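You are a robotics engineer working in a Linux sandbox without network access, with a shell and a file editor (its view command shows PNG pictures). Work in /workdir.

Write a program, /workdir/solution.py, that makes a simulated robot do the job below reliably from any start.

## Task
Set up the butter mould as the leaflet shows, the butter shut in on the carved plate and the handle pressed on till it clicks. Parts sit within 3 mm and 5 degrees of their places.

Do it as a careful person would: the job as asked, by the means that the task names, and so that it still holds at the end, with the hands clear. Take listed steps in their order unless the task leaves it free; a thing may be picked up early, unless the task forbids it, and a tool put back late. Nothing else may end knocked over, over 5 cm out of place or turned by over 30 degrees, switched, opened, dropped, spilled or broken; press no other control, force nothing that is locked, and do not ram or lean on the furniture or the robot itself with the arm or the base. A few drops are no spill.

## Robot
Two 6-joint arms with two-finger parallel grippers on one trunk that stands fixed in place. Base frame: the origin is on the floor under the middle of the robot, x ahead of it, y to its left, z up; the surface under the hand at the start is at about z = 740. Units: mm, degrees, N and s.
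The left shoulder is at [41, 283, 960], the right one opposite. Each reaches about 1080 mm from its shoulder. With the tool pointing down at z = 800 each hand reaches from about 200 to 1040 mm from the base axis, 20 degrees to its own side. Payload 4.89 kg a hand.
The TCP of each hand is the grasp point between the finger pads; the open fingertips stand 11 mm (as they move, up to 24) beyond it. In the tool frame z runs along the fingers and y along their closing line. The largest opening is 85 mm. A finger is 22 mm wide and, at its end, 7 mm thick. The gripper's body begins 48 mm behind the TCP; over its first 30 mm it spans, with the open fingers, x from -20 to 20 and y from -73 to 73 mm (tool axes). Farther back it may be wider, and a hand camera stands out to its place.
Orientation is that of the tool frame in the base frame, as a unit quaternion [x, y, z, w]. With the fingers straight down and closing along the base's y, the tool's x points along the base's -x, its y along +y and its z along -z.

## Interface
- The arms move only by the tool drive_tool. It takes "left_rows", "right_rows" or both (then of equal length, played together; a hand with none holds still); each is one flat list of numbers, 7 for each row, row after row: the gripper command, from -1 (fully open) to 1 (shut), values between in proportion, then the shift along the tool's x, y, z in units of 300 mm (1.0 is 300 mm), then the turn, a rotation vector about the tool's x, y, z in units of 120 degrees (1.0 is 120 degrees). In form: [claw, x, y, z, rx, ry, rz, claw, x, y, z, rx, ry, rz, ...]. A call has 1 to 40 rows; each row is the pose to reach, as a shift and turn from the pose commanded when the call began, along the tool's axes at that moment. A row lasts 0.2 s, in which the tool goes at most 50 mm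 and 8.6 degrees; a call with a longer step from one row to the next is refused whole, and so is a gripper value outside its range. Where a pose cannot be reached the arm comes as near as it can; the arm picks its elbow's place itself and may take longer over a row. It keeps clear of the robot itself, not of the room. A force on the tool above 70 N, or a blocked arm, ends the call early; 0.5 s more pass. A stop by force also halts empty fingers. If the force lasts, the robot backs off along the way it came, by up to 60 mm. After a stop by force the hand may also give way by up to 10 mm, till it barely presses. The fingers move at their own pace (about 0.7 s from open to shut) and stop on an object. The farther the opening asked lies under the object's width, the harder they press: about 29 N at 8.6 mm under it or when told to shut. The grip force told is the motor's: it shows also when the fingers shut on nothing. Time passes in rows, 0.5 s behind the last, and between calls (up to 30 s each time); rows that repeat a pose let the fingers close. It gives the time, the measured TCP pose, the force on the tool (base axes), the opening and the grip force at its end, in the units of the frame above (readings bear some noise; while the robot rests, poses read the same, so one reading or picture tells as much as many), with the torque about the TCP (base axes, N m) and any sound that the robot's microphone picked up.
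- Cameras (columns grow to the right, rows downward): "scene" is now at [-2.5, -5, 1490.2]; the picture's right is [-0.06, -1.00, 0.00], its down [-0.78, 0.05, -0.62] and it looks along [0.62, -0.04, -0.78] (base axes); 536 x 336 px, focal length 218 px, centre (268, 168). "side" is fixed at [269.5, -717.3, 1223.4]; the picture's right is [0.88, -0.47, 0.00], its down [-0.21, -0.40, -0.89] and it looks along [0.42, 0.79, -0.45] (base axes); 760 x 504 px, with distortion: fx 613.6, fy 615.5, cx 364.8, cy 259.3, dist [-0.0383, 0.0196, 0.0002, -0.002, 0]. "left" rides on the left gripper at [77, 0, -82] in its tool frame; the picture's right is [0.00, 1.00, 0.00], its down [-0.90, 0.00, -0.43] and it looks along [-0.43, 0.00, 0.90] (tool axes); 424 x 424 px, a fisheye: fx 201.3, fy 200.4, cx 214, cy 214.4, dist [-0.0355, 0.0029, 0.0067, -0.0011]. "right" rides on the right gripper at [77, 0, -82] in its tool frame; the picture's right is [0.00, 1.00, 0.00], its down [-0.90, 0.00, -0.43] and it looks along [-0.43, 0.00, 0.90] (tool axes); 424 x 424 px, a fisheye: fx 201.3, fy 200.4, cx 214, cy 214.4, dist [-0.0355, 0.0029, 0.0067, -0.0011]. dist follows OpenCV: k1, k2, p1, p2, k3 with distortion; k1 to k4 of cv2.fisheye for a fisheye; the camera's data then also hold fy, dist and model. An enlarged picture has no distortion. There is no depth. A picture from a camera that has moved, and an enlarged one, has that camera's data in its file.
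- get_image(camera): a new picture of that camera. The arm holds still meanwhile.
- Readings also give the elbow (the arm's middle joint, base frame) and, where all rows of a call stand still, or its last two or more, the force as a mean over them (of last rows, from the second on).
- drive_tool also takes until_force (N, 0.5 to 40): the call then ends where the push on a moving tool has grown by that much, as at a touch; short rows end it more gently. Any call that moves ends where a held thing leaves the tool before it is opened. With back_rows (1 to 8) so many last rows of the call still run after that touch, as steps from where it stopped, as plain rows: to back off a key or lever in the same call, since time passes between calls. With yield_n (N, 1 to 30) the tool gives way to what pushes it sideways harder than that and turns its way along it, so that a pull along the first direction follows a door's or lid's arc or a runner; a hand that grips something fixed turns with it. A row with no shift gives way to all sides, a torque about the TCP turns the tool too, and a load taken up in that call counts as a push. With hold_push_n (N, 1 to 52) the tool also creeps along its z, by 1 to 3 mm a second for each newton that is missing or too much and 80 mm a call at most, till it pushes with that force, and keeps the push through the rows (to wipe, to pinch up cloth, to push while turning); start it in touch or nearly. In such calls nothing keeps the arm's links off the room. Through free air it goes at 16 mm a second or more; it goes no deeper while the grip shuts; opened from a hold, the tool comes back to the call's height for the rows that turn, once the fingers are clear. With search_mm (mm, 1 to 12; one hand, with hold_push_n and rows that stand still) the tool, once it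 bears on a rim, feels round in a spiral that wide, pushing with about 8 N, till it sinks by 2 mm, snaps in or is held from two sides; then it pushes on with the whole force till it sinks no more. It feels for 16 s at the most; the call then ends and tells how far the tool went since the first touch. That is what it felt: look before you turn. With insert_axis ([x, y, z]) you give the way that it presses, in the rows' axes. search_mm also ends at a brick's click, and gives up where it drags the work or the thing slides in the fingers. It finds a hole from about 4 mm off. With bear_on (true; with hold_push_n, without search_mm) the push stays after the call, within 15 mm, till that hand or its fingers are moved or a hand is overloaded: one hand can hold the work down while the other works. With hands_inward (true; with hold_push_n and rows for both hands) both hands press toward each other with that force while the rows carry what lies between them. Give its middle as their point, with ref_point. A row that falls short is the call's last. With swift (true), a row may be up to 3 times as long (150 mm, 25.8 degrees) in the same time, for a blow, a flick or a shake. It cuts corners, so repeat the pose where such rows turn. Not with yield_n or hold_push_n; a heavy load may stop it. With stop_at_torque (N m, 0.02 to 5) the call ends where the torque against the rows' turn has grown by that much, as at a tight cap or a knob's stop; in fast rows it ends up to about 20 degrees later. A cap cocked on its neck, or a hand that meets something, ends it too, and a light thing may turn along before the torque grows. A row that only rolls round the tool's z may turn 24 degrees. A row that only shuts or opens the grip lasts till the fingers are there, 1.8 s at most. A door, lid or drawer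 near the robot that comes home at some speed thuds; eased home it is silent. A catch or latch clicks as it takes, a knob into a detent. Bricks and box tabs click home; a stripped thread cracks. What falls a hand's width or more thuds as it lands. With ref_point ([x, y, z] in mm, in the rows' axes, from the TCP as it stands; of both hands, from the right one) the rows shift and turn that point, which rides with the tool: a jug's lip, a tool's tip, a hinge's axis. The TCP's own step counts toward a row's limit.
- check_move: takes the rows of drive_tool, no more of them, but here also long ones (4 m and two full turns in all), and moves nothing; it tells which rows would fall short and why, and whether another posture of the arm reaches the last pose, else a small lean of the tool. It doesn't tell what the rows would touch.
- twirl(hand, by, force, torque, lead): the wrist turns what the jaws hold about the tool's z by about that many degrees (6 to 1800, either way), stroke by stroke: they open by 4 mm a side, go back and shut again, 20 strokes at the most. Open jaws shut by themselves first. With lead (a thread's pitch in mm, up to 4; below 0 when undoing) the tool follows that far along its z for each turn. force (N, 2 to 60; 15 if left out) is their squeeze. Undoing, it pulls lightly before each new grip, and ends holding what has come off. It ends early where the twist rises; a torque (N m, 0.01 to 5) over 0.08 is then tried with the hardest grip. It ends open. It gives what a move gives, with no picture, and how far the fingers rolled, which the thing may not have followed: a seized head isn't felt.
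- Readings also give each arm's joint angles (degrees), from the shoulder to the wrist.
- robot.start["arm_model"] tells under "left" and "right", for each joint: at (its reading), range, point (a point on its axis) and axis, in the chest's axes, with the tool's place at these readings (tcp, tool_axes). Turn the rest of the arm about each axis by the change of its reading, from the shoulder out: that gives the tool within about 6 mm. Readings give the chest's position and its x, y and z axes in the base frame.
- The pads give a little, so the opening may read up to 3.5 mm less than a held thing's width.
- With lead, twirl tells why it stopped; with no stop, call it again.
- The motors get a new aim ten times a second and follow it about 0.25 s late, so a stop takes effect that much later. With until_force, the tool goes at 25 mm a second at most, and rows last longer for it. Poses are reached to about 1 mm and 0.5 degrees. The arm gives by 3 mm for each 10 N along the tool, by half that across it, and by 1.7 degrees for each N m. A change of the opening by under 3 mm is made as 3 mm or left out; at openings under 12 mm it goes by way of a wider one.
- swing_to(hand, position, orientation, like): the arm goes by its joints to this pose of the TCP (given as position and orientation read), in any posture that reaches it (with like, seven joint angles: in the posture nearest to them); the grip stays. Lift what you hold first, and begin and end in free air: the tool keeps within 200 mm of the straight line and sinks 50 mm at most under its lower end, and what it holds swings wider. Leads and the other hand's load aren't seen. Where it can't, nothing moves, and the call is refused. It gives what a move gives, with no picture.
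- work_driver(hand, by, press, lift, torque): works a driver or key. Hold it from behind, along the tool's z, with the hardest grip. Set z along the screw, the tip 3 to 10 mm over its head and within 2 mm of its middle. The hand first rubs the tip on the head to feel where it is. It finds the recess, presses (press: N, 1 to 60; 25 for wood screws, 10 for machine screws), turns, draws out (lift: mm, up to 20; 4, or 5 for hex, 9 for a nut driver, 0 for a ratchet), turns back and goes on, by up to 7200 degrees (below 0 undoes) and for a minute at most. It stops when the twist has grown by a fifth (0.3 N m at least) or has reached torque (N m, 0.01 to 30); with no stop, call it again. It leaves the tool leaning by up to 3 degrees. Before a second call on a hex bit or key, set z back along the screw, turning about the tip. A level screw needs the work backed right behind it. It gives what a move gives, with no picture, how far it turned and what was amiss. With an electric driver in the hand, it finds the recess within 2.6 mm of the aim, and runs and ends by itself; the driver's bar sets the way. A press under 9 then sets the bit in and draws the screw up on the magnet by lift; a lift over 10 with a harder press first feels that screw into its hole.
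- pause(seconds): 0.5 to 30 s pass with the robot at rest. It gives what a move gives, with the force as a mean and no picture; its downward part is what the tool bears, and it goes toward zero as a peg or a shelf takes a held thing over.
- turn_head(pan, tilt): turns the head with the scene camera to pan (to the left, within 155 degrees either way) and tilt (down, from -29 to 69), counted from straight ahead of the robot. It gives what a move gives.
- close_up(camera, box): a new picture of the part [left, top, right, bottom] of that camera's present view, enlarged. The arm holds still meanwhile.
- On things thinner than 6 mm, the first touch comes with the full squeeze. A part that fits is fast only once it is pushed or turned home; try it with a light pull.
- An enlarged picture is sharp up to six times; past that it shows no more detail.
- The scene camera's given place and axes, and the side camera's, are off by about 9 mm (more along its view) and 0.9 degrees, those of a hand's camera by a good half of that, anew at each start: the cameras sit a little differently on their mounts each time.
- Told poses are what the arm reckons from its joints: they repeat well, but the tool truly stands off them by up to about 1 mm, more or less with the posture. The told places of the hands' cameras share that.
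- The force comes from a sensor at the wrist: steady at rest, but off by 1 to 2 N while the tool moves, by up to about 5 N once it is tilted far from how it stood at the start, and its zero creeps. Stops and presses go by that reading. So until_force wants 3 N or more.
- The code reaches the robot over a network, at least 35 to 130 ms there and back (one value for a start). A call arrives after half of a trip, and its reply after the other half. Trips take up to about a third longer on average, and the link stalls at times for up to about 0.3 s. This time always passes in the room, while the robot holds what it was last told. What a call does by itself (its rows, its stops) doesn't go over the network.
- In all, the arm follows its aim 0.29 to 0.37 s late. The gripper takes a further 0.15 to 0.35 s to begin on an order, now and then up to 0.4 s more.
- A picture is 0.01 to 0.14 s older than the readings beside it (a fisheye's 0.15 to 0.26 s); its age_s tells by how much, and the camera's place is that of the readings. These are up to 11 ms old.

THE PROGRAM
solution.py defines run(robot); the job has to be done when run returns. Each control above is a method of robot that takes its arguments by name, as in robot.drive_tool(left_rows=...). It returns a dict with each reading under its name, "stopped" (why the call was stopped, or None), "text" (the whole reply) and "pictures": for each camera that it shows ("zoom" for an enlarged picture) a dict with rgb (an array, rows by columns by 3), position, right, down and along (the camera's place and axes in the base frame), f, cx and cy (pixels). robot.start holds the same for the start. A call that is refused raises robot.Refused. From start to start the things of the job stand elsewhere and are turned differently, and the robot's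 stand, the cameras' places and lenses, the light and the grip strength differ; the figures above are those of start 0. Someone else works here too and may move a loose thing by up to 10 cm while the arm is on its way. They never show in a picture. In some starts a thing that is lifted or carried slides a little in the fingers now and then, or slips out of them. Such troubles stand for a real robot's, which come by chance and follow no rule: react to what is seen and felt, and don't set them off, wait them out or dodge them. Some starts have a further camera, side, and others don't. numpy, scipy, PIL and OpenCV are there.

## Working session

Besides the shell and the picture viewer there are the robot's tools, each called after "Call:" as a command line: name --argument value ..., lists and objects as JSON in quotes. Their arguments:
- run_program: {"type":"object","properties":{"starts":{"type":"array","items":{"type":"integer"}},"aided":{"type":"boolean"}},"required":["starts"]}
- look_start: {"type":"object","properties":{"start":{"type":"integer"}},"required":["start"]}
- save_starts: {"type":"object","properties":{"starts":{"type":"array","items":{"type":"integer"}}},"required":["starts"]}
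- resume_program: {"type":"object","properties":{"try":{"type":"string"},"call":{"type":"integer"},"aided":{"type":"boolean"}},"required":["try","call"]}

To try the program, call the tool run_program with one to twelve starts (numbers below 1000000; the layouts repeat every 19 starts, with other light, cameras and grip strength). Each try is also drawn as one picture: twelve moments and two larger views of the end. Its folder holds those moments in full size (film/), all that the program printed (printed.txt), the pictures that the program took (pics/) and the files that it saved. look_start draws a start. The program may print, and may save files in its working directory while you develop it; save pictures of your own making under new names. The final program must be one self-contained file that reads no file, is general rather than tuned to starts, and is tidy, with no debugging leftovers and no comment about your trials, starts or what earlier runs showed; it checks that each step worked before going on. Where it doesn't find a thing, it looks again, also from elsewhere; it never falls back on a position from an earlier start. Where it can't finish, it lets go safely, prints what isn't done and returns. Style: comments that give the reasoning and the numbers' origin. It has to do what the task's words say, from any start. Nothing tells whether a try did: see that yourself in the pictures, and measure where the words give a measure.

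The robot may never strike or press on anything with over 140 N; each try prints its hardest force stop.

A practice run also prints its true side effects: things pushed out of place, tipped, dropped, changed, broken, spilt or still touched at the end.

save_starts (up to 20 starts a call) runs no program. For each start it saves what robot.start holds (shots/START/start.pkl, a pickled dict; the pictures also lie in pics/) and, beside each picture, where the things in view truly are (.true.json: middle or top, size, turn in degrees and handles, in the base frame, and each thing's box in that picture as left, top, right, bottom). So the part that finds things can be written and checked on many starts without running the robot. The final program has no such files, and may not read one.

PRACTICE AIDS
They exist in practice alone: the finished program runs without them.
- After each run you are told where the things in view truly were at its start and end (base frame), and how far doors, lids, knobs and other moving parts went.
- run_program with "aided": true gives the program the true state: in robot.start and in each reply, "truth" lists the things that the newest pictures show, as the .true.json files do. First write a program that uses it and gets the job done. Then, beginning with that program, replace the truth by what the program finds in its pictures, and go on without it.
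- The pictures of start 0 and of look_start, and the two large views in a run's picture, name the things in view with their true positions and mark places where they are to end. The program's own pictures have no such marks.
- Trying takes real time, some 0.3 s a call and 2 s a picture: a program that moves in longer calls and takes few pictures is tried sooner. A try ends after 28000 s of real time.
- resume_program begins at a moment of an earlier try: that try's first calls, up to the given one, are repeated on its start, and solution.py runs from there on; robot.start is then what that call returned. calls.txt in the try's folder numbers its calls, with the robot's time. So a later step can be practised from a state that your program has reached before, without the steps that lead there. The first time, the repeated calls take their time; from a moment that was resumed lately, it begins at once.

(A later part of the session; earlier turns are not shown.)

```bash
cd /workdir; cat src/d_hand.py src/f_job.py
```

```text
# ---------------------------------------------------------------- one hand

APPROACH = 50       # mm back along the fingers before and after a grip; the deepest grip is 22
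RELEASE = 14        # mm by which the fingers open to let go


class Trouble(Exception):
    """A step that did not work."""


class Arm:
    """The arm's kinematics, to tell beforehand whether a pose can be held with room to spare."""

    def __init__(self, start, name):
        model = start["arm_model"][name]
        chest = pose(start["chest position"], np.array(start["chest axes"]).T)
        used = np.linalg.norm(model["axis"], axis=1) > 0.5
        self.axes = unit(np.array(model["axis"])[used] @ chest[:3, :3].T)
        self.points = apply(chest, model["point"])[used]
        self.tool = chest @ pose(model["tcp"], Rotation.from_matrix(np.array(model["tool_axes"]).T).as_matrix())
        self.at, self.limits = np.array(model["at"])[used], np.array(model["range"])[used]
        self.known = {}

    def forward(self, angles):
        """The tool's pose, and each joint's point and axis."""
        T, points, axes = np.eye(4), [], []
        turns = Rotation.from_rotvec(self.axes * np.radians(angles - self.at)[:, None]).as_matrix()
        for point, axis, R in zip(self.points, self.axes, turns):
            points.append(apply(T, point))
            axes.append(T[:3, :3] @ axis)
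            T = T @ pose(point - R @ point, R)
        return T @ self.tool, np.array(points), np.array(axes)

    def solve(self, goal):
        """Joint angles for the goal in the posture of the start, or None."""
        angles = self.at
        for target in line(self.tool, goal, 150, 30) + [goal] * 6:
            T, points, axes = self.forward(angles)
            error = np.r_[(target - T)[:3, 3] / 300, untwist(target @ inv(T))[3:]]
            J = np.c_[np.cross(axes, T[:3, 3] - points) / 300, axes].T
            angles = angles + np.degrees(np.linalg.solve(J.T @ J + 1e-3 * np.eye(6), J.T @ error))
        return angles if np.linalg.norm(error) < 0.005 else None

    def knuckles(self, goal):
        """Middles of the wrist's housings with the tool at the goal; None if that is out of easy reach."""
        key = tuple(np.round(np.r_[goal[:3, 3] / 6, goal[:3, 1] * 20, goal[:3, 2] * 20]))
            self.known[key], angles = None, self.solve(goal)
            # 12 degrees short of a straight elbow leave 6 mm of reach to spare.
            if (angles is not None and 25 < angles[4] < 155
                    and (angles > self.limits[:, 0] + 12).all() and (angles < self.limits[:, 1] - 12).all()):
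                T, points, axes = self.forward(angles)
                wrist = points[4] + axes[4] * ((points[5] - points[4]) @ axes[4])
                knuckles = np.array([0.25 * points[2] + 0.75 * points[3], points[3], points[4], wrist])
                # Nearer than this to the line of the shoulders, the robot stops short of its own body.
                if np.linalg.norm((knuckles - self.points[1])[:, [0, 2]], axis=1).min() > 230:
                    self.known[key] = knuckles


class Hand:
    """One arm with its gripper and camera."""

    def __init__(self, robot, name):
        self.robot, self.name = robot, name
        self.side = 1 if name == "left" else -1
        self.arm = Arm(robot.start, name)
        # The part in the fingers, its pose in the tool's frame, and its width between the pads.
        self.load, self.held, self.width = None, None, 0
        self.read(robot.start)
        self.aim, self.asked, self.at_rest = self.pose, 85, True
        self.lens = robot.start["pictures"][name]
        self.told_mount = inv(self.pose) @ pose(self.lens["position"], camera_axes(self.lens))
        self.mount, self.white, self.slab = self.told_mount, None, None

    def read(self, reply):
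        def get(key):
            return np.array(reply[f"{self.name}_{key}"], float)

        self.reply = reply
        self.pose = pose(get("position"), Rotation.from_quat(get("orientation")).as_matrix())
        self.gap, self.squeeze = float(get("finger_gap")), float(get("finger_force"))
        # After a stop, or short of a pose that is out of reach, the robot counts on from where it is.
        if reply.get("stopped") or "out of reach" in reply.get("text", ""):
            self.aim = self.pose
        if self.load:
            self.load.T = self.pose @ self.held
            if not self.holds():
                part, self.load = self.load, None
                raise Trouble(f"the {part.kind.name} slipped out of the fingers")

    def holds(self):
        """Whether the part is between the fingers; with pads that give, the gap reads up to 3.5 mm under its width."""
        return self.gap > self.width - 4.5 and self.squeeze > 0.7

    def rows(self, poses):
        """The rows for these poses; they count from the pose last commanded."""
        claw = np.clip(1 - 2 * self.asked / 85, -1, 1)
        steps = [untwist(inv(self.aim) @ T) for T in poses]
        return [float(v) for x in steps for v in (claw, *x[:3] / 300, *np.degrees(x[3:]) / 120)]

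    def drive(self, poses, **options):
        """Runs through the poses; tells whether something stopped the hand on the way."""
        self.at_rest = False
        while poses:
            poses = line(self.aim, poses[0]) + poses[1:]
            # A call takes 40 rows, and a rotation vector is only of use well under half a turn.
            count = next((i for i, T in enumerate(poses[:40]) if apart(self.aim, T)[1] > 150), 40)
            batch, poses = poses[:count], poses[count:]
            reply = self.robot.drive_tool(**{f"{self.name}_rows": self.rows(batch)}, **options)
            self.aim = batch[-1]
            self.read(reply)
            if reply["stopped"]:
                return True
        return False

    def can_follow(self, *goals):
        """Asks the robot, which also knows where its own body and its other arm are."""
        poses = [T for a, b in zip((self.aim, *goals), goals) for T in line(a, b, 300, 50)]
        return "fall short" not in self.robot.check_move(**{f"{self.name}_rows": self.rows(poses)})["text"]

    def go(self, *goals, step=45.0, rest=True):
        """A move through free air; with rest, the arm stands still enough for a picture at its end."""
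        for retries in range(3, -1, -1):
            # The repeat of each goal keeps the arm from cutting the corner.
            legs = [line(a, b, step) + [b] for a, b in zip((self.aim, *goals), goals)]
            if not self.drive([T for leg in legs for T in leg] + [goals[-1]] * (2 if rest else 0)):
                break
            # The robot also reports a loss when the thing only shifts in the fingers.
            if not retries or "left the tool" not in self.reply["stopped"]:
                raise Trouble(f"the {self.name} hand was stopped on its way")
            goals = goals[np.argmin([min(sum(apart(self.pose, T)) for T in leg) for leg in legs]):]
        distance, degrees = apart(self.pose, goals[-1])
        if distance > 12 or degrees > 5:
            self.aim = self.pose
            raise Trouble(f"the {self.name} hand could not get to its place")
        if rest:
            # The arm ignores up to 1 mm of its aim; more than that is an error left by a stop.
            self.aim = self.aim @ twist(untwist(inv(self.aim) @ self.pose) * (1 if distance > 1 else 0.5))
            self.at_rest = True

    def feel(self, *goals, newtons, step=3.0):
        """Goes by the goals till it meets this force; tells whether it was stopped."""
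        return self.drive([T for a, b in zip((self.aim, *goals), goals) for T in line(a, b, step, 1.5) + [b]],
                          until_force=newtons)

    def grip(self, gap):
        self.asked = gap
        # The first finger to touch may nudge the thing, which the robot takes for losing it.
        for _ in range(3):
            if not self.drive([self.aim]):
                break

    def grip_softly(self, span):
        """Butter pushes back with 1.4 N a mm and dents from 7 N on; 2.6 mm under its width hold it well.

        Met askew it is wider, by this span, and once it is felt the fingers close in small steps."""
        self.grip(span + 2)
        self.grip(span - 2.6)
        while self.squeeze < 2.5 and self.asked > self.width - 2.5:
            gap = max(self.width - 2.6, self.asked - (1.2 if self.squeeze > 0.5 else 3.1))
            # The fingers make no step of under 3 mm, so a small one goes by way of a wider opening.
            if self.asked - gap < 3:
                self.grip(self.asked + 3.1)
            self.grip(gap)

    def let_go(self):
        self.load = None
        self.grip(min(85, self.gap + RELEASE))
        self.go(backed(self.aim, APPROACH), step=20, rest=False)

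    def settle(self):
        """Lets the arm come to rest, as a picture is up to 0.26 s older than its readings."""
        if not self.at_rest:
            self.read(self.robot.pause(seconds=0.5))
            self.at_rest = True

    def view(self, points, mount=None):
        """An enlarged picture that takes in these points."""
        self.settle()
        mount = self.mount if mount is None else mount
        pixels = project(self.lens, self.pose @ mount, points)
        # Past 60 degrees off the axis an undistorted picture is stretched beyond use.
        size = np.array(self.lens["rgb"].shape[1::-1])
        low = np.clip(pixels.min(0), 0.1 * size, 0.8 * size)
        high = np.clip(pixels.max(0), low + 0.1 * size, 0.9 * size)
        picture = self.robot.close_up(camera=self.name, box=[int(v) for v in (*low, *high)])["pictures"]["zoom"]
        # The camera's axes are told ten times finer than the tool's.
        tool = pose(self.pose[:3, 3], camera_axes(picture) @ self.told_mount[:3, :3].T)
        self.pose = tool
        return View(picture, tool @ mount, [(gripper(round(self.gap), False), tool)], self.white)


# ---------------------------------------------------------------- knowing where things are

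BEARINGS = (-35, 35)        # degrees; two views this far apart fix a part's height and tilt
ALL_ROUND = (-75, 0, 75)    # for a part that may lie any way up, and half hidden
LEVELS = 9                  # from the table up to the top of the presser


@dataclass(eq=False)
class Part:
    kind: Kind
    seat: np.ndarray             # in the slab's frame
    T: np.ndarray = None         # where it was last seen
    home: np.ndarray = None      # where it was last taken from
    missed: tuple = ()           # the tool's poses at picks that failed
    done: bool = False


def ring(centre, radius):
    return centre + radius * np.array([turn(Z, degrees) @ X for degrees in range(0, 360, 30)])


class Workplace:
    """The two hands and what is known of the things on the table."""

    def __init__(self, robot):
        self.robot = robot
        self.hands = [Hand(robot, "left"), Hand(robot, "right")]
        self.parts = [Part(kind, seat) for kind, seat in STEPS]
        self.slab, self.slab_seen, self.fixed, self.busy = None, True, {}, None

    def things(self, without=None):
        parts = [(part.kind.shape, part.T) for part in self.parts if part.T is not None and part is not without]
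        return list(self.fixed.items()) + parts

    def call_out(self, hand):
        """Only one hand is over the table at a time."""
        if self.busy not in (None, hand):
            self.park(self.busy)
        self.busy = hand

    def travel(self, hand, goal):
        self.call_out(hand)
        way = Room(self.things(hand.load)).route(hand, goal)
        hand.go(*way, step=25 if hand.load and hand.load.kind.soft else 45)

    def park(self, hand):
        """High up before its own shoulder, a hand is clear of the table and of the other arm's work."""
        self.busy = None
        self.travel(hand, pose((450, hand.side * 400, 1100), DOWN))
        self.busy = None

    def hands_for(self, point):
        """Both hands, the one on that side first; in the middle the one that is already out."""
        return sorted(self.hands, key=lambda hand: -hand.side * point[1] - 150 * (hand is self.busy))

    def look(self, centre, radius, bearings, hands=None):
        """Pictures of the ring about the centre, from above and from each of these bearings."""
        room, views = Room(self.things()), []
        screens = [thing for thing in room.things if thing[0] is COUNTER]
        for bearing in bearings:
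            # 15 degrees of pitch swing the fingers out of the picture; more of it lengthens the reach.
            for rise, yaw, pitch, hand in itertools.product((0, 50, 110), (bearing, bearing / 3), (15, 30),
                                                            hands or self.hands_for(centre)):
                R = tool_down(yaw, pitch)
                eye = centre + (140 + radius + rise) * (turn(Z, yaw) @ (-np.tan(np.radians(pitch + 13)), 0, 1))
                T = pose(eye - R @ hand.mount[:3, 3], R)
                if (room.admits(hand, T) and not room.touches(gripper(85), T, 25)
                        and not hidden(screens, centre[None], eye, 10)[0]):
                    hand.asked = 85
                    self.travel(hand, T)
                    views.append(hand.view(ring(centre, radius + 25)))
                    break
        return views

    # ---- the slab and the cameras

    def slab_guesses(self):
        """Where the slab may be by the head camera; if it isn't there, the head looks about."""
        for head in (None, (0, 55), (30, 50), (-30, 50)):
            if head:
                self.robot.turn_head(pan=head[0], tilt=head[1])
            picture = self.robot.get_image(camera="scene")["pictures"]["scene"]
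            view = View(picture, pose(picture["position"], camera_axes(picture)))
            # The table is at about 740, and the slab lies on a board of 12 mm.
            yield next(candidates([view], MARBLE_SLAB, (), np.array([650, 0, 752]), 450, tilt=0))

    def find_slab(self):
        """Finds the slab, and by it how each hand's camera sits on its mount and what it takes for white."""
        for guess in self.slab_guesses():
            slab = self.spot_slab(guess)
            if slab is not None:
                self.furnish(slab)
                if all(self.calibrate(hand) for hand in sorted(self.hands, key=lambda h: h is not self.busy)):
                    return
        raise Trouble("the slab was not found")

    def spot_slab(self, guess):
        """The slab's rough pose by its white, if it is within 110 mm of the guess."""
        views = [view.only(WHITE) for view in self.look(guess[:3, 3], 160, (0,))]
        if not views:
            return None
        rough = next(candidates(views, MARBLE_SLAB, (), apply(guess, (0, 0, BOARD_Z)), 110, tilt=0))
        slab = fit(views, SLAB, rough, freedom=(10, 10, 10, 0.5, 0.5, 5), reach=25)
        if support(views, SLAB, slab, within=3) < 0.5:
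            return None
        yaw = np.degrees(np.arctan(slab[1, 0] / slab[0, 0]))
        return pose((*slab[:2, 3], guess[2, 3]), turn(Z, yaw))

    def calibrate(self, hand):
        """Three yaws part the camera's shift from its tilt. Over the slab, its flanks can't mislead the fit."""
        views = []
        for yaw, pitch, height in ((75 * hand.side, -25, 190), (0, 12, 160), (-75 * hand.side, 12, 180)):
            R = tool_down(yaw, pitch)
            eye = self.slab[:3, 3] + (-30, -40 * np.sin(np.radians(yaw)), height)
            self.travel(hand, pose(eye - R @ hand.told_mount[:3, 3], R))
            views.append(hand.view(SLAB.around(self.slab, 20), hand.told_mount))
        error, slab = fit_mount(views, self.slab)
        if support(views, SLAB, slab) < 0.8:
            return False
        marble = apply(slab, grid((-50, 50), np.arange(-80, 81, 4), (0,)))
        hand.white = np.median(np.vstack([sample(view.rgb, view.pixels(marble)[None])[0] for view in views]), 0)
        hand.mount, hand.slab = hand.told_mount @ error, slab
        self.furnish(slab)
        return True

    def furnish(self, slab):
        """The slab and the room that is to be kept free about it, till board and leaflet have been seen."""
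        self.slab = slab
        self.fixed = {shape: slab @ pose(place) for shape, place in (
            (SLAB, (0, 0, 0)), (TABLE, (0, 0, TABLE_Z)), (BOARD, (50, 0, TABLE_Z)),
            (LEAFLET, (270, 0, TABLE_Z)), (COUNTER, (370, -628, TABLE_Z)))}

    def sight_slab(self, hand, views, others):
        """Each posture has its own error of about 1 mm, so a part is set against the slab in the same pictures."""
        others = [thing for thing in others if thing[0] is not SLAB]
        slab = fit(views, SLAB, hand.slab, others, freedom=(3, 3, 0.5, 0.05, 0.05, 1), reach=4)
        self.slab_seen = support(views, SLAB, slab, others) > 0.4
        if not self.slab_seen:
            raise Trouble("the slab is not where it was")
        self.shift_slab(slab)

    def shift_slab(self, slab):
        for part in self.parts:
            if part.done:
                part.T = slab @ inv(self.slab) @ part.T
        self.slab = self.fixed[SLAB] = slab

    def follow_slab(self):
        """Finds the slab again after it has been moved. Walls on it may hide much of its white."""
        views = self.look(self.slab[:3, 3], 190, ALL_ROUND)
        others = [thing for thing in self.things() if thing[0] in (TABLE, BOARD)]
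        rough = next(candidates(views, MARBLE_SLAB, (), apply(self.slab, (0, 0, BOARD_Z)), 130, tilt=0))
        rough = rough if rough[:3, 0] @ self.slab[:3, 0] > 0 else rough @ pose(R=turn(Z, 180))
        slab = fit(views, SLAB, rough, others, freedom=(9, 9, 0.5, 0.05, 0.05, 5), reach=6)
        if support(views, SLAB, slab, others) > 0.4:
            shift = slab @ inv(self.busy.slab)
            for hand in self.hands:
                hand.slab = shift @ hand.slab
            self.shift_slab(slab)

    # ---- the parts

    def survey(self, bearings):
        """Pictures of the table's four quarters, each by the hand on its side."""
        views = []
        for hand in sorted(self.hands, key=lambda hand: hand is not self.busy):
            for x, order in ((-150, 1), (100, -1)):
                views += self.look(apply(self.slab, (x, hand.side * 150, BOARD_Z)), 165, bearings[::order], [hand])
        return views

    def place_fixture(self, views, shape, reach, yaws):
        """Finds the board or the leaflet within this reach of where it is expected."""
        _, T = max((slide(views, shape, self.fixed[shape] @ pose(R=turn(Z, yaw)), (), (X, Y), reach, 5)
                    for yaw in yaws), key=lambda pair: pair[0])
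        T = fit(views, shape, T, freedom=(9, 9, 0.1, 0.02, 0.02, 3), reach=6)
        if support(views, shape, T, within=2.5) > 0.35:
            self.fixed[shape] = T

    def place_leaflet(self, views):
        """Its white tells its foot from the board's far edge, and its sides from the lines printed on it."""
        self.place_fixture(views + [view.only(WHITE) for view in views], LEAFLET, 110, range(-12, 13, 3))
        strip = grid((4, 10, 16), np.arange(-208, 209, 4)) @ ((0.7, 0, 1), Y)

        def whiteness(T):
            points = apply(T, strip)
            return sum((sample(view.tint(WHITE), view.pixels(points)[None])[0] - 0.2) @ view.shows(points)
                       for view in views)

        self.fixed[LEAFLET] = max((self.fixed[LEAFLET] @ pose(y * Y) for y in range(-120, 121, 3)), key=whiteness)

    def take_stock(self):
        """Where everything is, roughly; the parts are looked at closely when their turn comes."""
        views = self.survey(BEARINGS)
        self.place_fixture(views, BOARD, 60, (-3, 0, 3))
        self.place_leaflet(views)
        self.fixed.update({rack: self.fixed[BOARD] @ T for rack, T in RACKS.items()})
        walls = [part for part in self.parts if part.kind in (LONG_SIDE, SHORT_END)]
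        for part, slot in zip(walls, SLOTS):
            part.T = self.fixed[BOARD] @ slot
        for part in self.parts:
            if part not in walls:
                # Astride the board's edge a part tilts by up to 30 degrees. Any other way up is left to find().
                others, foot = self.things(part), apply(self.slab, (0, 0, TABLE_Z))
                guesses = candidates(views, part.kind, others, foot, 330, levels=2, tilt=35)
                part.T = next(iter(locate(views, part.kind, guesses, others)), None)

    def refresh(self, part, views):
        """Follows a part that has been shifted by a few mm, if the pictures happen to show it."""
        kind, others, near = part.kind, self.things(part), best_views(views, part.T[:3, 3])
        T = fit(near, kind.shape, home_in(near, kind.shape, part.T, others), others, reach=3)
        if certainty(near, kind, T, others) > max(0.95, certainty(near, kind, part.T, others) + 0.1):
            part.T = T

    def search(self, part, views, centre, radius, known):
        """The poses in which the part may be within the radius, the likeliest first. The known ones are tried too."""
        if not views:
            return []
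        # What falls may push its neighbours aside, and would then seem to lie inside of them.
        for other in self.parts:
            if other is not part and other.T is not None and not other.done:
                self.refresh(other, views)
        others, foot = self.things(part), np.r_[centre[:2], self.slab[2, 3] + TABLE_Z]
        guesses = itertools.chain(known, candidates(views, part.kind, others, foot, radius, LEVELS))
        return locate(views, part.kind, guesses, others)

    def inspect(self, part, rough, bearings):
        """Looks closely at where the part should be; tells whether it is there."""
        kind, others = part.kind, self.things(part)
        part.T = rough
        views = self.look(rough[:3, 3], np.linalg.norm(kind.shape.points, axis=1).max(), bearings)
        part.T = None
        T = fit(views, kind.shape, slide(views, kind.shape, rough, others, (X, Y), 6)[1], others, reach=3)
        if certainty(views, kind, T, others) < 1.1 or sticks_in(kind.shape, T, others):
            T = next(iter(self.search(part, views, rough[:3, 3], 25, [rough, T])), None)
        if T is None or certainty(views, kind, T, others) < 0.85:
            return False
        if kind.round:
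            # Its spin can't be seen; the grips count on a level y axis.
            y = unit(np.cross(Z + 1e-3 * X, T[:3, 2]))
            T = pose(T[:3, 3], np.c_[np.cross(y, T[:3, 2]), y, T[:3, 2]])
        part.T = T
        if np.linalg.norm((T - self.slab)[:2, 3]) < 70:
            self.sight_slab(self.busy, views, self.things())
        return True

    def find(self, part):
        """Looks at the part closely. If it is not where it was: around there, then over the whole table."""
        last, shape = part.T, part.kind.shape
        # Down between the walls the butter shows only its far edges.
        bearings = ALL_ROUND if part.kind.soft else BEARINGS
        if last is not None and would_rest(shape, last, self.things(part)) and self.inspect(part, last, bearings):
            return True
        part.T = None
        known = [T for T in (last, part.home, self.slab @ part.seat) if T is not None]
        for near in (True, False)[last is None:]:
            centre = np.r_[(last if near else self.slab)[:2, 3], self.slab[2, 3] + BOARD_Z]
            views = self.look(centre, 150, ALL_ROUND) if near else self.survey(ALL_ROUND)
            for rough in self.search(part, views, centre, 150 if near else 330, known)[:2]:
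                if self.inspect(part, rough, ALL_ROUND):
                    return True
        print(f"The {part.kind.name} was not found.")
        return False

    def free_spots(self, part):
        """Level places with room for the hand about them, the roomiest and nearest first."""
        spots = apply(self.slab, grid(np.arange(-260, 150, 30), np.arange(-230, 231, 30), (BOARD_Z - 1,)))
        outside = (np.abs(apply(inv(self.fixed[BOARD]), spots)[:, :2]) - (150, 300)).max(1)
        spots[:, 2] += np.where(outside < 0, 1, 1 + TABLE_Z - BOARD_Z)
        others = [apply(T, shape.points) for shape, T in self.things(part) if shape not in (TABLE, BOARD)]
        room = cKDTree(np.vstack(others)[:, :2]).query(spots[:, :2])[0]
        room = np.minimum(room, np.abs(outside) + 30)
        # At 600 mm from the robot the hand can lean every way.
        cost = (np.maximum(130 - room, 0) * 4 + np.abs(np.linalg.norm(spots[:, :2], axis=1) - 600)
                + 0.3 * np.linalg.norm(spots - part.T[:3, 3], axis=1))
        return [spots[i] for i in np.argsort(cost) if room[i] > 80][:8]
```

```bash
cd /workdir; cat src/g_work.py
```

```text
# ---------------------------------------------------------------- the job

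# A long side has half a mm of play lengthwise. If one corner catches the groove's end, it turns in the fingers
# and jams. So it dips the other corner in first, slides that to its end of the groove, and only then comes level.
CORNER = pose((-75, 0, -34))
DIP = [CORNER @ pose((along, 0, up), turn(Y, -tilt)) @ inv(CORNER)
       for along, up, tilt in ((4, 15, 4), (4, 5, 4), (-2, 5, 4), (-2, 5, 0), (0, 4, 0))]


class Job(Workplace):
    """Puts the parts in their seats, in the leaflet's order."""

    clicked = False

    def seat_of(self, part):
        """In the base frame. The presser has 1 mm of play, and the handle has to follow it."""
        if part.kind is PRESSER_HANDLE:
            presser = self.parts[self.parts.index(part) - 1]
            return moved(self.slab @ part.seat, (presser.T - self.slab @ presser.seat)[:3, 3] * (1, 1, 0))
        return self.slab @ part.seat

    def in_seat(self, part, higher=0.0):
        """Within the task's 3 mm and 5 degrees; the pictures tell this to about 0.5 mm.

        Between the walls the butter's rounded edges show poorly, but that far down it can only lie on the plate."""
        seat, (mm, degrees) = self.slab @ part.seat, (7, 12) if part.kind.soft else (3, 5)
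        x, y, z = (part.T - seat)[:3, 3]
        return np.hypot(x, y) < mm and -mm < z < mm + higher and part.kind.degrees(part.T, seat) < degrees

    def planner(self, part):
        return Planner(part.kind, part.T, self.seat_of(part), Room(self.things(part)), self.free_spots(part))

    def plan(self, part):
        transfers = (transfer for transfer in self.planner(part).transfers(self.hands_for(part.T[:3, 3]))
                     if all(sum(apart(transfer.pick, T)) > 15 for T in part.missed))
        for transfer in itertools.islice(transfers, 40):
            self.call_out(transfer.hand)
            if transfer.hand.can_follow(backed(transfer.pick, APPROACH), transfer.pick):
                return transfer
        return None

    def shove(self, part):
        """Pushes a part that is hemmed in, or out of reach, with shut fingers to where it can be taken."""
        hands, spots = self.hands_for(part.T[:3, 3]), self.free_spots(part)
        for hand, start, shift in self.planner(part).shoves(hands):
            there = Planner(part.kind, moved(part.T, shift), self.seat_of(part), Room(self.things(part)), spots)
            if next(there.transfers(hands), None):
                hand.asked = 0
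                self.travel(hand, backed(start, APPROACH))
                # No part takes more than 2 N to slide.
                if not hand.feel(start, moved(start, shift + 12 * unit(shift)), newtons=5):
                    part.T = there.T
                return hand.go(backed(moved(hand.aim, -3 * unit(shift)), APPROACH))
        raise Trouble(f"there is no way to take the {part.kind.name}")

    # ---- taking

    def pick_up(self, part, transfer):
        hand, kind, others = transfer.hand, part.kind, self.things(part)
        hand.asked, part.T = transfer.opening, transfer.pick @ transfer.held
        part.missed += (transfer.pick,)
        self.travel(hand, backed(transfer.pick, APPROACH))
        # The last look is by the hand that grips, and shows whether the part has been moved meanwhile.
        views = [hand.view(kind.shape.around(part.T, 10))]
        T = fit(views, kind.shape, part.T, others, (2, 2, 1, 1, 1, 0.01 if kind.round else 1.5), 4, np.eye(3))
        if certainty(views, kind, T, others) < 0.85:
            raise Trouble(f"the {kind.name} is no longer where it was")
        part.T, part.home, pick = T, T, T @ inv(transfer.held)
        if hand.feel(backed(pick, APPROACH - 8), pick, newtons=8, step=5):
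            if apart(hand.pose, pick)[0] > 3:
                raise Trouble(f"the fingers met something on their way to the {kind.name}")
            hand.go(backed(hand.aim, 3), rest=False)
        hand.width = transfer.width
        if kind.soft:
            hand.grip_softly(transfer.span)
        else:
            hand.grip(max(0, transfer.width - 10))       # the squeeze is at its full from 8.6 mm under the width
        if not hand.holds() or hand.gap > transfer.span + 3:
            raise Trouble(f"the fingers did not close on the {kind.name} as they should")
        hand.load, hand.held, part.missed = part, transfer.held, ()
        hand.go(moved(hand.aim, LIFT * Z), step=12)
        self.sight_load(hand, transfer.roll)

    def sight_load(self, hand, roll=0):
        """Finds how the part sits in the fingers. Between the pads it can only slide and turn in their plane,
        unless they met it askew by this roll, which their squeeze may have undone."""
        part, kind = hand.load, hand.load.kind
        shape, others = kind.shape, self.things(part)
        if kind.soft and abs(hand.gap - 45) < 4:
            shape = butter(hand.gap)         # it is as narrow as the fingers squeeze it
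        views = [hand.view(shape.around(hand.pose @ hand.held, 15))]
        tool, (place, R) = hand.pose, (hand.held[:3, 3], hand.held[:3, :3])
        starts = (tool @ pose(R=turn(Y, pitch)) @ pose(place, turn(X, share * roll) @ R)
                  for pitch in (0, -4, 4, -8, 8, -13, 13, -19, 19) for share in ((0, 0.5, 1) if roll else (0,)))
        slid = sorted((slide(views, shape, T, others, tool[:3, [0, 2]].T, 14) for T in starts), key=lambda s: -s[0])
        freedom = (5, 0.7, 5, 1, 6, 1) if abs(R[1]).max() > 0.997 and not roll else (5, 3, 5, 8, 6, 3)
        fits = [fit(views, shape, T, others, freedom, 3, tool[:3, :3])
                for T in (tool @ hand.held, *(T for _, T in slid[:5]))]
        # A slide is the exception, a turn all the more, so they have to show in edges and colour.
        T = max(fits, key=lambda T: evidence(views, shape, T, others)[1] + 60 * colour_match(views, kind, T, others)
                - np.dot((0.3, 1), apart(T, tool @ hand.held)))
        if support(views, shape, T, others) < 0.45:
            raise Trouble(f"the {kind.name} is not in the fingers as it was")
        part.T, hand.held = T, inv(tool) @ T

    # ---- setting down

    def carry(self, hand, to_seat, up):
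        """Takes the load to over its seat or a free spot, and gives the pose that it is to have there."""
        kind = hand.load.kind
        for goal in self.planner(hand.load).goals(hand, to_seat, up, hand.held, hand.gap, hand.aim, SLACK):
            above = moved(goal @ inv(hand.held), (to_seat * kind.entry + HOVER) * Z)
            if to_seat or hand.can_follow(above):
                self.travel(hand, above)
                return goal
        raise Trouble(f"the {kind.name} can't be set down as it is held")

    def set_down(self, hand, up):
        """Sets the load on a free spot, with this side up."""
        part, goal = hand.load, self.carry(hand, False, up)
        with suppress(Trouble):
            self.sight_load(hand)
        place = goal @ inv(hand.held)
        fall = self.planner(part).fall(place, hand.gap, 3 * SLACK) or 0
        # Butter would be dented by a push that the wrist can feel, so it goes by sight alone.
        hand.feel(moved(place, (fall + (0.5 if part.kind.soft else -3)) * Z), newtons=4)
        part.T = goal
        hand.let_go()

    def insert(self, hand, up):
        """Lowers the load into its seat by sight, and tries again from just above if it stops short."""
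        part, kind = hand.load, hand.load.kind
        way_round = inv(self.seat_of(part)) @ self.carry(hand, True, up)

        def sight():
            """The tool's pose with the part in its seat."""
            self.sight_load(hand)
            self.sight_slab(hand, [hand.view(SLAB.around(self.slab, 6))], self.things())
            return self.seat_of(part) @ way_round @ inv(hand.held)

        place = sight()
        # Slots and chamfers catch a part from 2 mm off, so these nudges cover errors of twice that.
        for nudge in ((0, 0, 0), (0, 0, 0), (1.5, 1.5, 0), (-1.5, -1.5, 0), (1.5, -1.5, 0), (-1.5, 1.5, 0)):
            above = moved(place, (kind.entry + 6) * Z)
            hand.go(moved(hand.aim, max(0, above[2, 3] - hand.aim[2, 3]) * Z), above, step=15)
            place = moved(sight(), nudge)
            fall = self.planner(part).fall(place, hand.gap, kind.fall + SLACK)
            if fall is None:
                break
            way = ([place @ hand.held @ T @ inv(hand.held) for T in DIP] if kind is LONG_SIDE
                   else [moved(place, (kind.entry + 3) * Z)])
            # The butter and what goes on top of it are only laid down; the rest is pushed home.
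            hand.feel(*way, moved(place, (fall if kind.fall else -2.5) * Z),
                      newtons=4 if kind.fall or kind.round else 10)
            place = sight()
            if self.in_seat(part, higher=fall + 1.5 * kind.round):
                part.T = self.seat_of(part) @ way_round
                return hand.let_go()
        raise Trouble(f"the {kind.name} did not go into its seat")

    def recover(self):
        """After a trouble: sets down what is still held, and takes the hand back into free air."""
        hand = self.busy
        if hand is None:
            return
        with suppress(Trouble):
            if hand.load:
                hand.go(moved(hand.aim, HOVER * Z), step=15)
                self.set_down(hand, resting_side(hand.load.kind, hand.load.T[2, :3]))
                return
        with suppress(Trouble):
            if hand.load:
                hand.feel(moved(hand.aim, ((self.slab - hand.aim)[2, 3] + TABLE_Z) * Z), newtons=4)
        with suppress(Trouble):
            hand.let_go()

    # ---- the whole

    def put_in(self, part):
        """Looks, takes and sets down, till the part is seen in its seat. An overturned wall needs four rounds."""
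        part.done = False
        for _ in range(16):
            try:
                if not self.slab_seen:
                    self.follow_slab()
                if not self.find(part):
                    break
                # Before it clicks, the handle stands 1.5 mm higher on its peg.
                if self.in_seat(part, higher=1.5 * part.kind.round):
                    part.T, part.done = self.seat_of(part) if part.kind.soft else part.T, True
                    return
                if transfer := self.plan(part):
                    self.pick_up(part, transfer)
                    (self.insert if transfer.to_seat else self.set_down)(transfer.hand, transfer.up)
                else:
                    self.shove(part)
            except Trouble as trouble:
                print(f"Looking again, as {trouble}.")
                self.recover()
        raise Trouble(f"the {part.kind.name} could not be put in its seat")

    def press(self, handle):
        """The click takes 17 N. Butter gives way to that slowly, so the press is a short one with shut fingers.

        The arm gives 3 mm for each 10 N and lags its aim, hence the depth that is asked."""
        above = pose(handle.T[:3, 3] + (21 + tip_reach(0) + 12) * Z, DOWN)
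        hand = self.hands_for(above[:3, 3])[0]
        hand.asked = 0
        self.travel(hand, above)
        for depth in (18, 21, 24):
            if not hand.feel(moved(above, -18 * Z), newtons=3, step=2):
                break
            hand.settle()
            touch = moved(above, (hand.pose - above)[2, 3] * Z)
            hand.drive([moved(touch, -depth * Z)] * 2 + [moved(touch, Z)] * 3)
            self.clicked = "snap" in hand.reply["text"]
            hand.go(above, step=15)
            if self.clicked:
                return
        raise Trouble("the handle did not click")

    def square_up(self):
        """The butter lands with a bounce, and may then keep the walls leaning by 2 degrees. Closing the fingers on
        the long sides, to 1 mm under the 68 that these span, stands them upright and centres what is between them."""
        hand = self.hands_for(self.slab[:3, 3])[0]
        self.call_out(hand)
        # The fingertips reach 7 mm down the walls, which leaves the palm 6 mm above the handle.
        place = pose((0, 0, 56 - 7 + tip_reach(67)), tool_down(np.copysign(90, yaw_of(hand.aim))))
        hand.asked = 67 + RELEASE
        self.travel(hand, backed(self.slab @ place, APPROACH))
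        self.sight_slab(hand, [hand.view(SLAB.around(self.slab, 6))], self.things())
        if not hand.feel(self.slab @ place, newtons=4):
            hand.grip(67)
        hand.let_go()

    def astray(self):
        """The parts that are put in and in sight, but no longer in their seats."""
        views = self.look(apply(self.slab, (0, 0, 45)), 80, BEARINGS)
        with suppress(Trouble):
            self.sight_slab(self.busy, views, self.things())
        astray = []
        for part in self.parts:
            if part.done and part.kind not in (CARVED_PLATE, BUTTER_PAT):
                shape, others = part.kind.shape, self.things(part)
                part.T = fit(views, shape, part.T, others, (2, 2, 2, 2, 2, 2), 3)
                if support(views, shape, part.T, others) < 0.4 or not self.in_seat(part):
                    astray.append(part)
        return astray

    def work(self):
        for hand in self.hands:
            self.park(hand)
        self.find_slab()
        self.take_stock()
        for part in self.parts:
            if part.kind is BUTTER_PAT:
                # This is the last moment at which a wall can still be put right.
                for wall in self.astray():
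                    self.put_in(wall)
            if part.kind is MOULD_PRESSER:
                self.square_up()
            self.put_in(part)
        self.press(self.parts[-1])
        self.square_up()
        for part in self.astray():
            part.done = False

    def finish(self):
        """Leaves the hands empty and clear, and tells what is not done."""
        if self.busy:
            if self.busy.load:
                self.recover()
            with suppress(Trouble):
                self.park(self.busy)
        undone = [f"the {part.kind.name} is not in its seat" for part in self.parts if not part.done]
        undone += [] if self.clicked else ["the handle is not pressed on"]
        print(f"Not done: {'; '.join(undone)}." if undone else "The mould is set up and the handle has clicked.")


def run(robot):
    job = Job(robot)
    try:
        job.work()
    except (Trouble, robot.Refused) as trouble:
        print(f"Stopping, as {trouble}.")
    job.finish()
```

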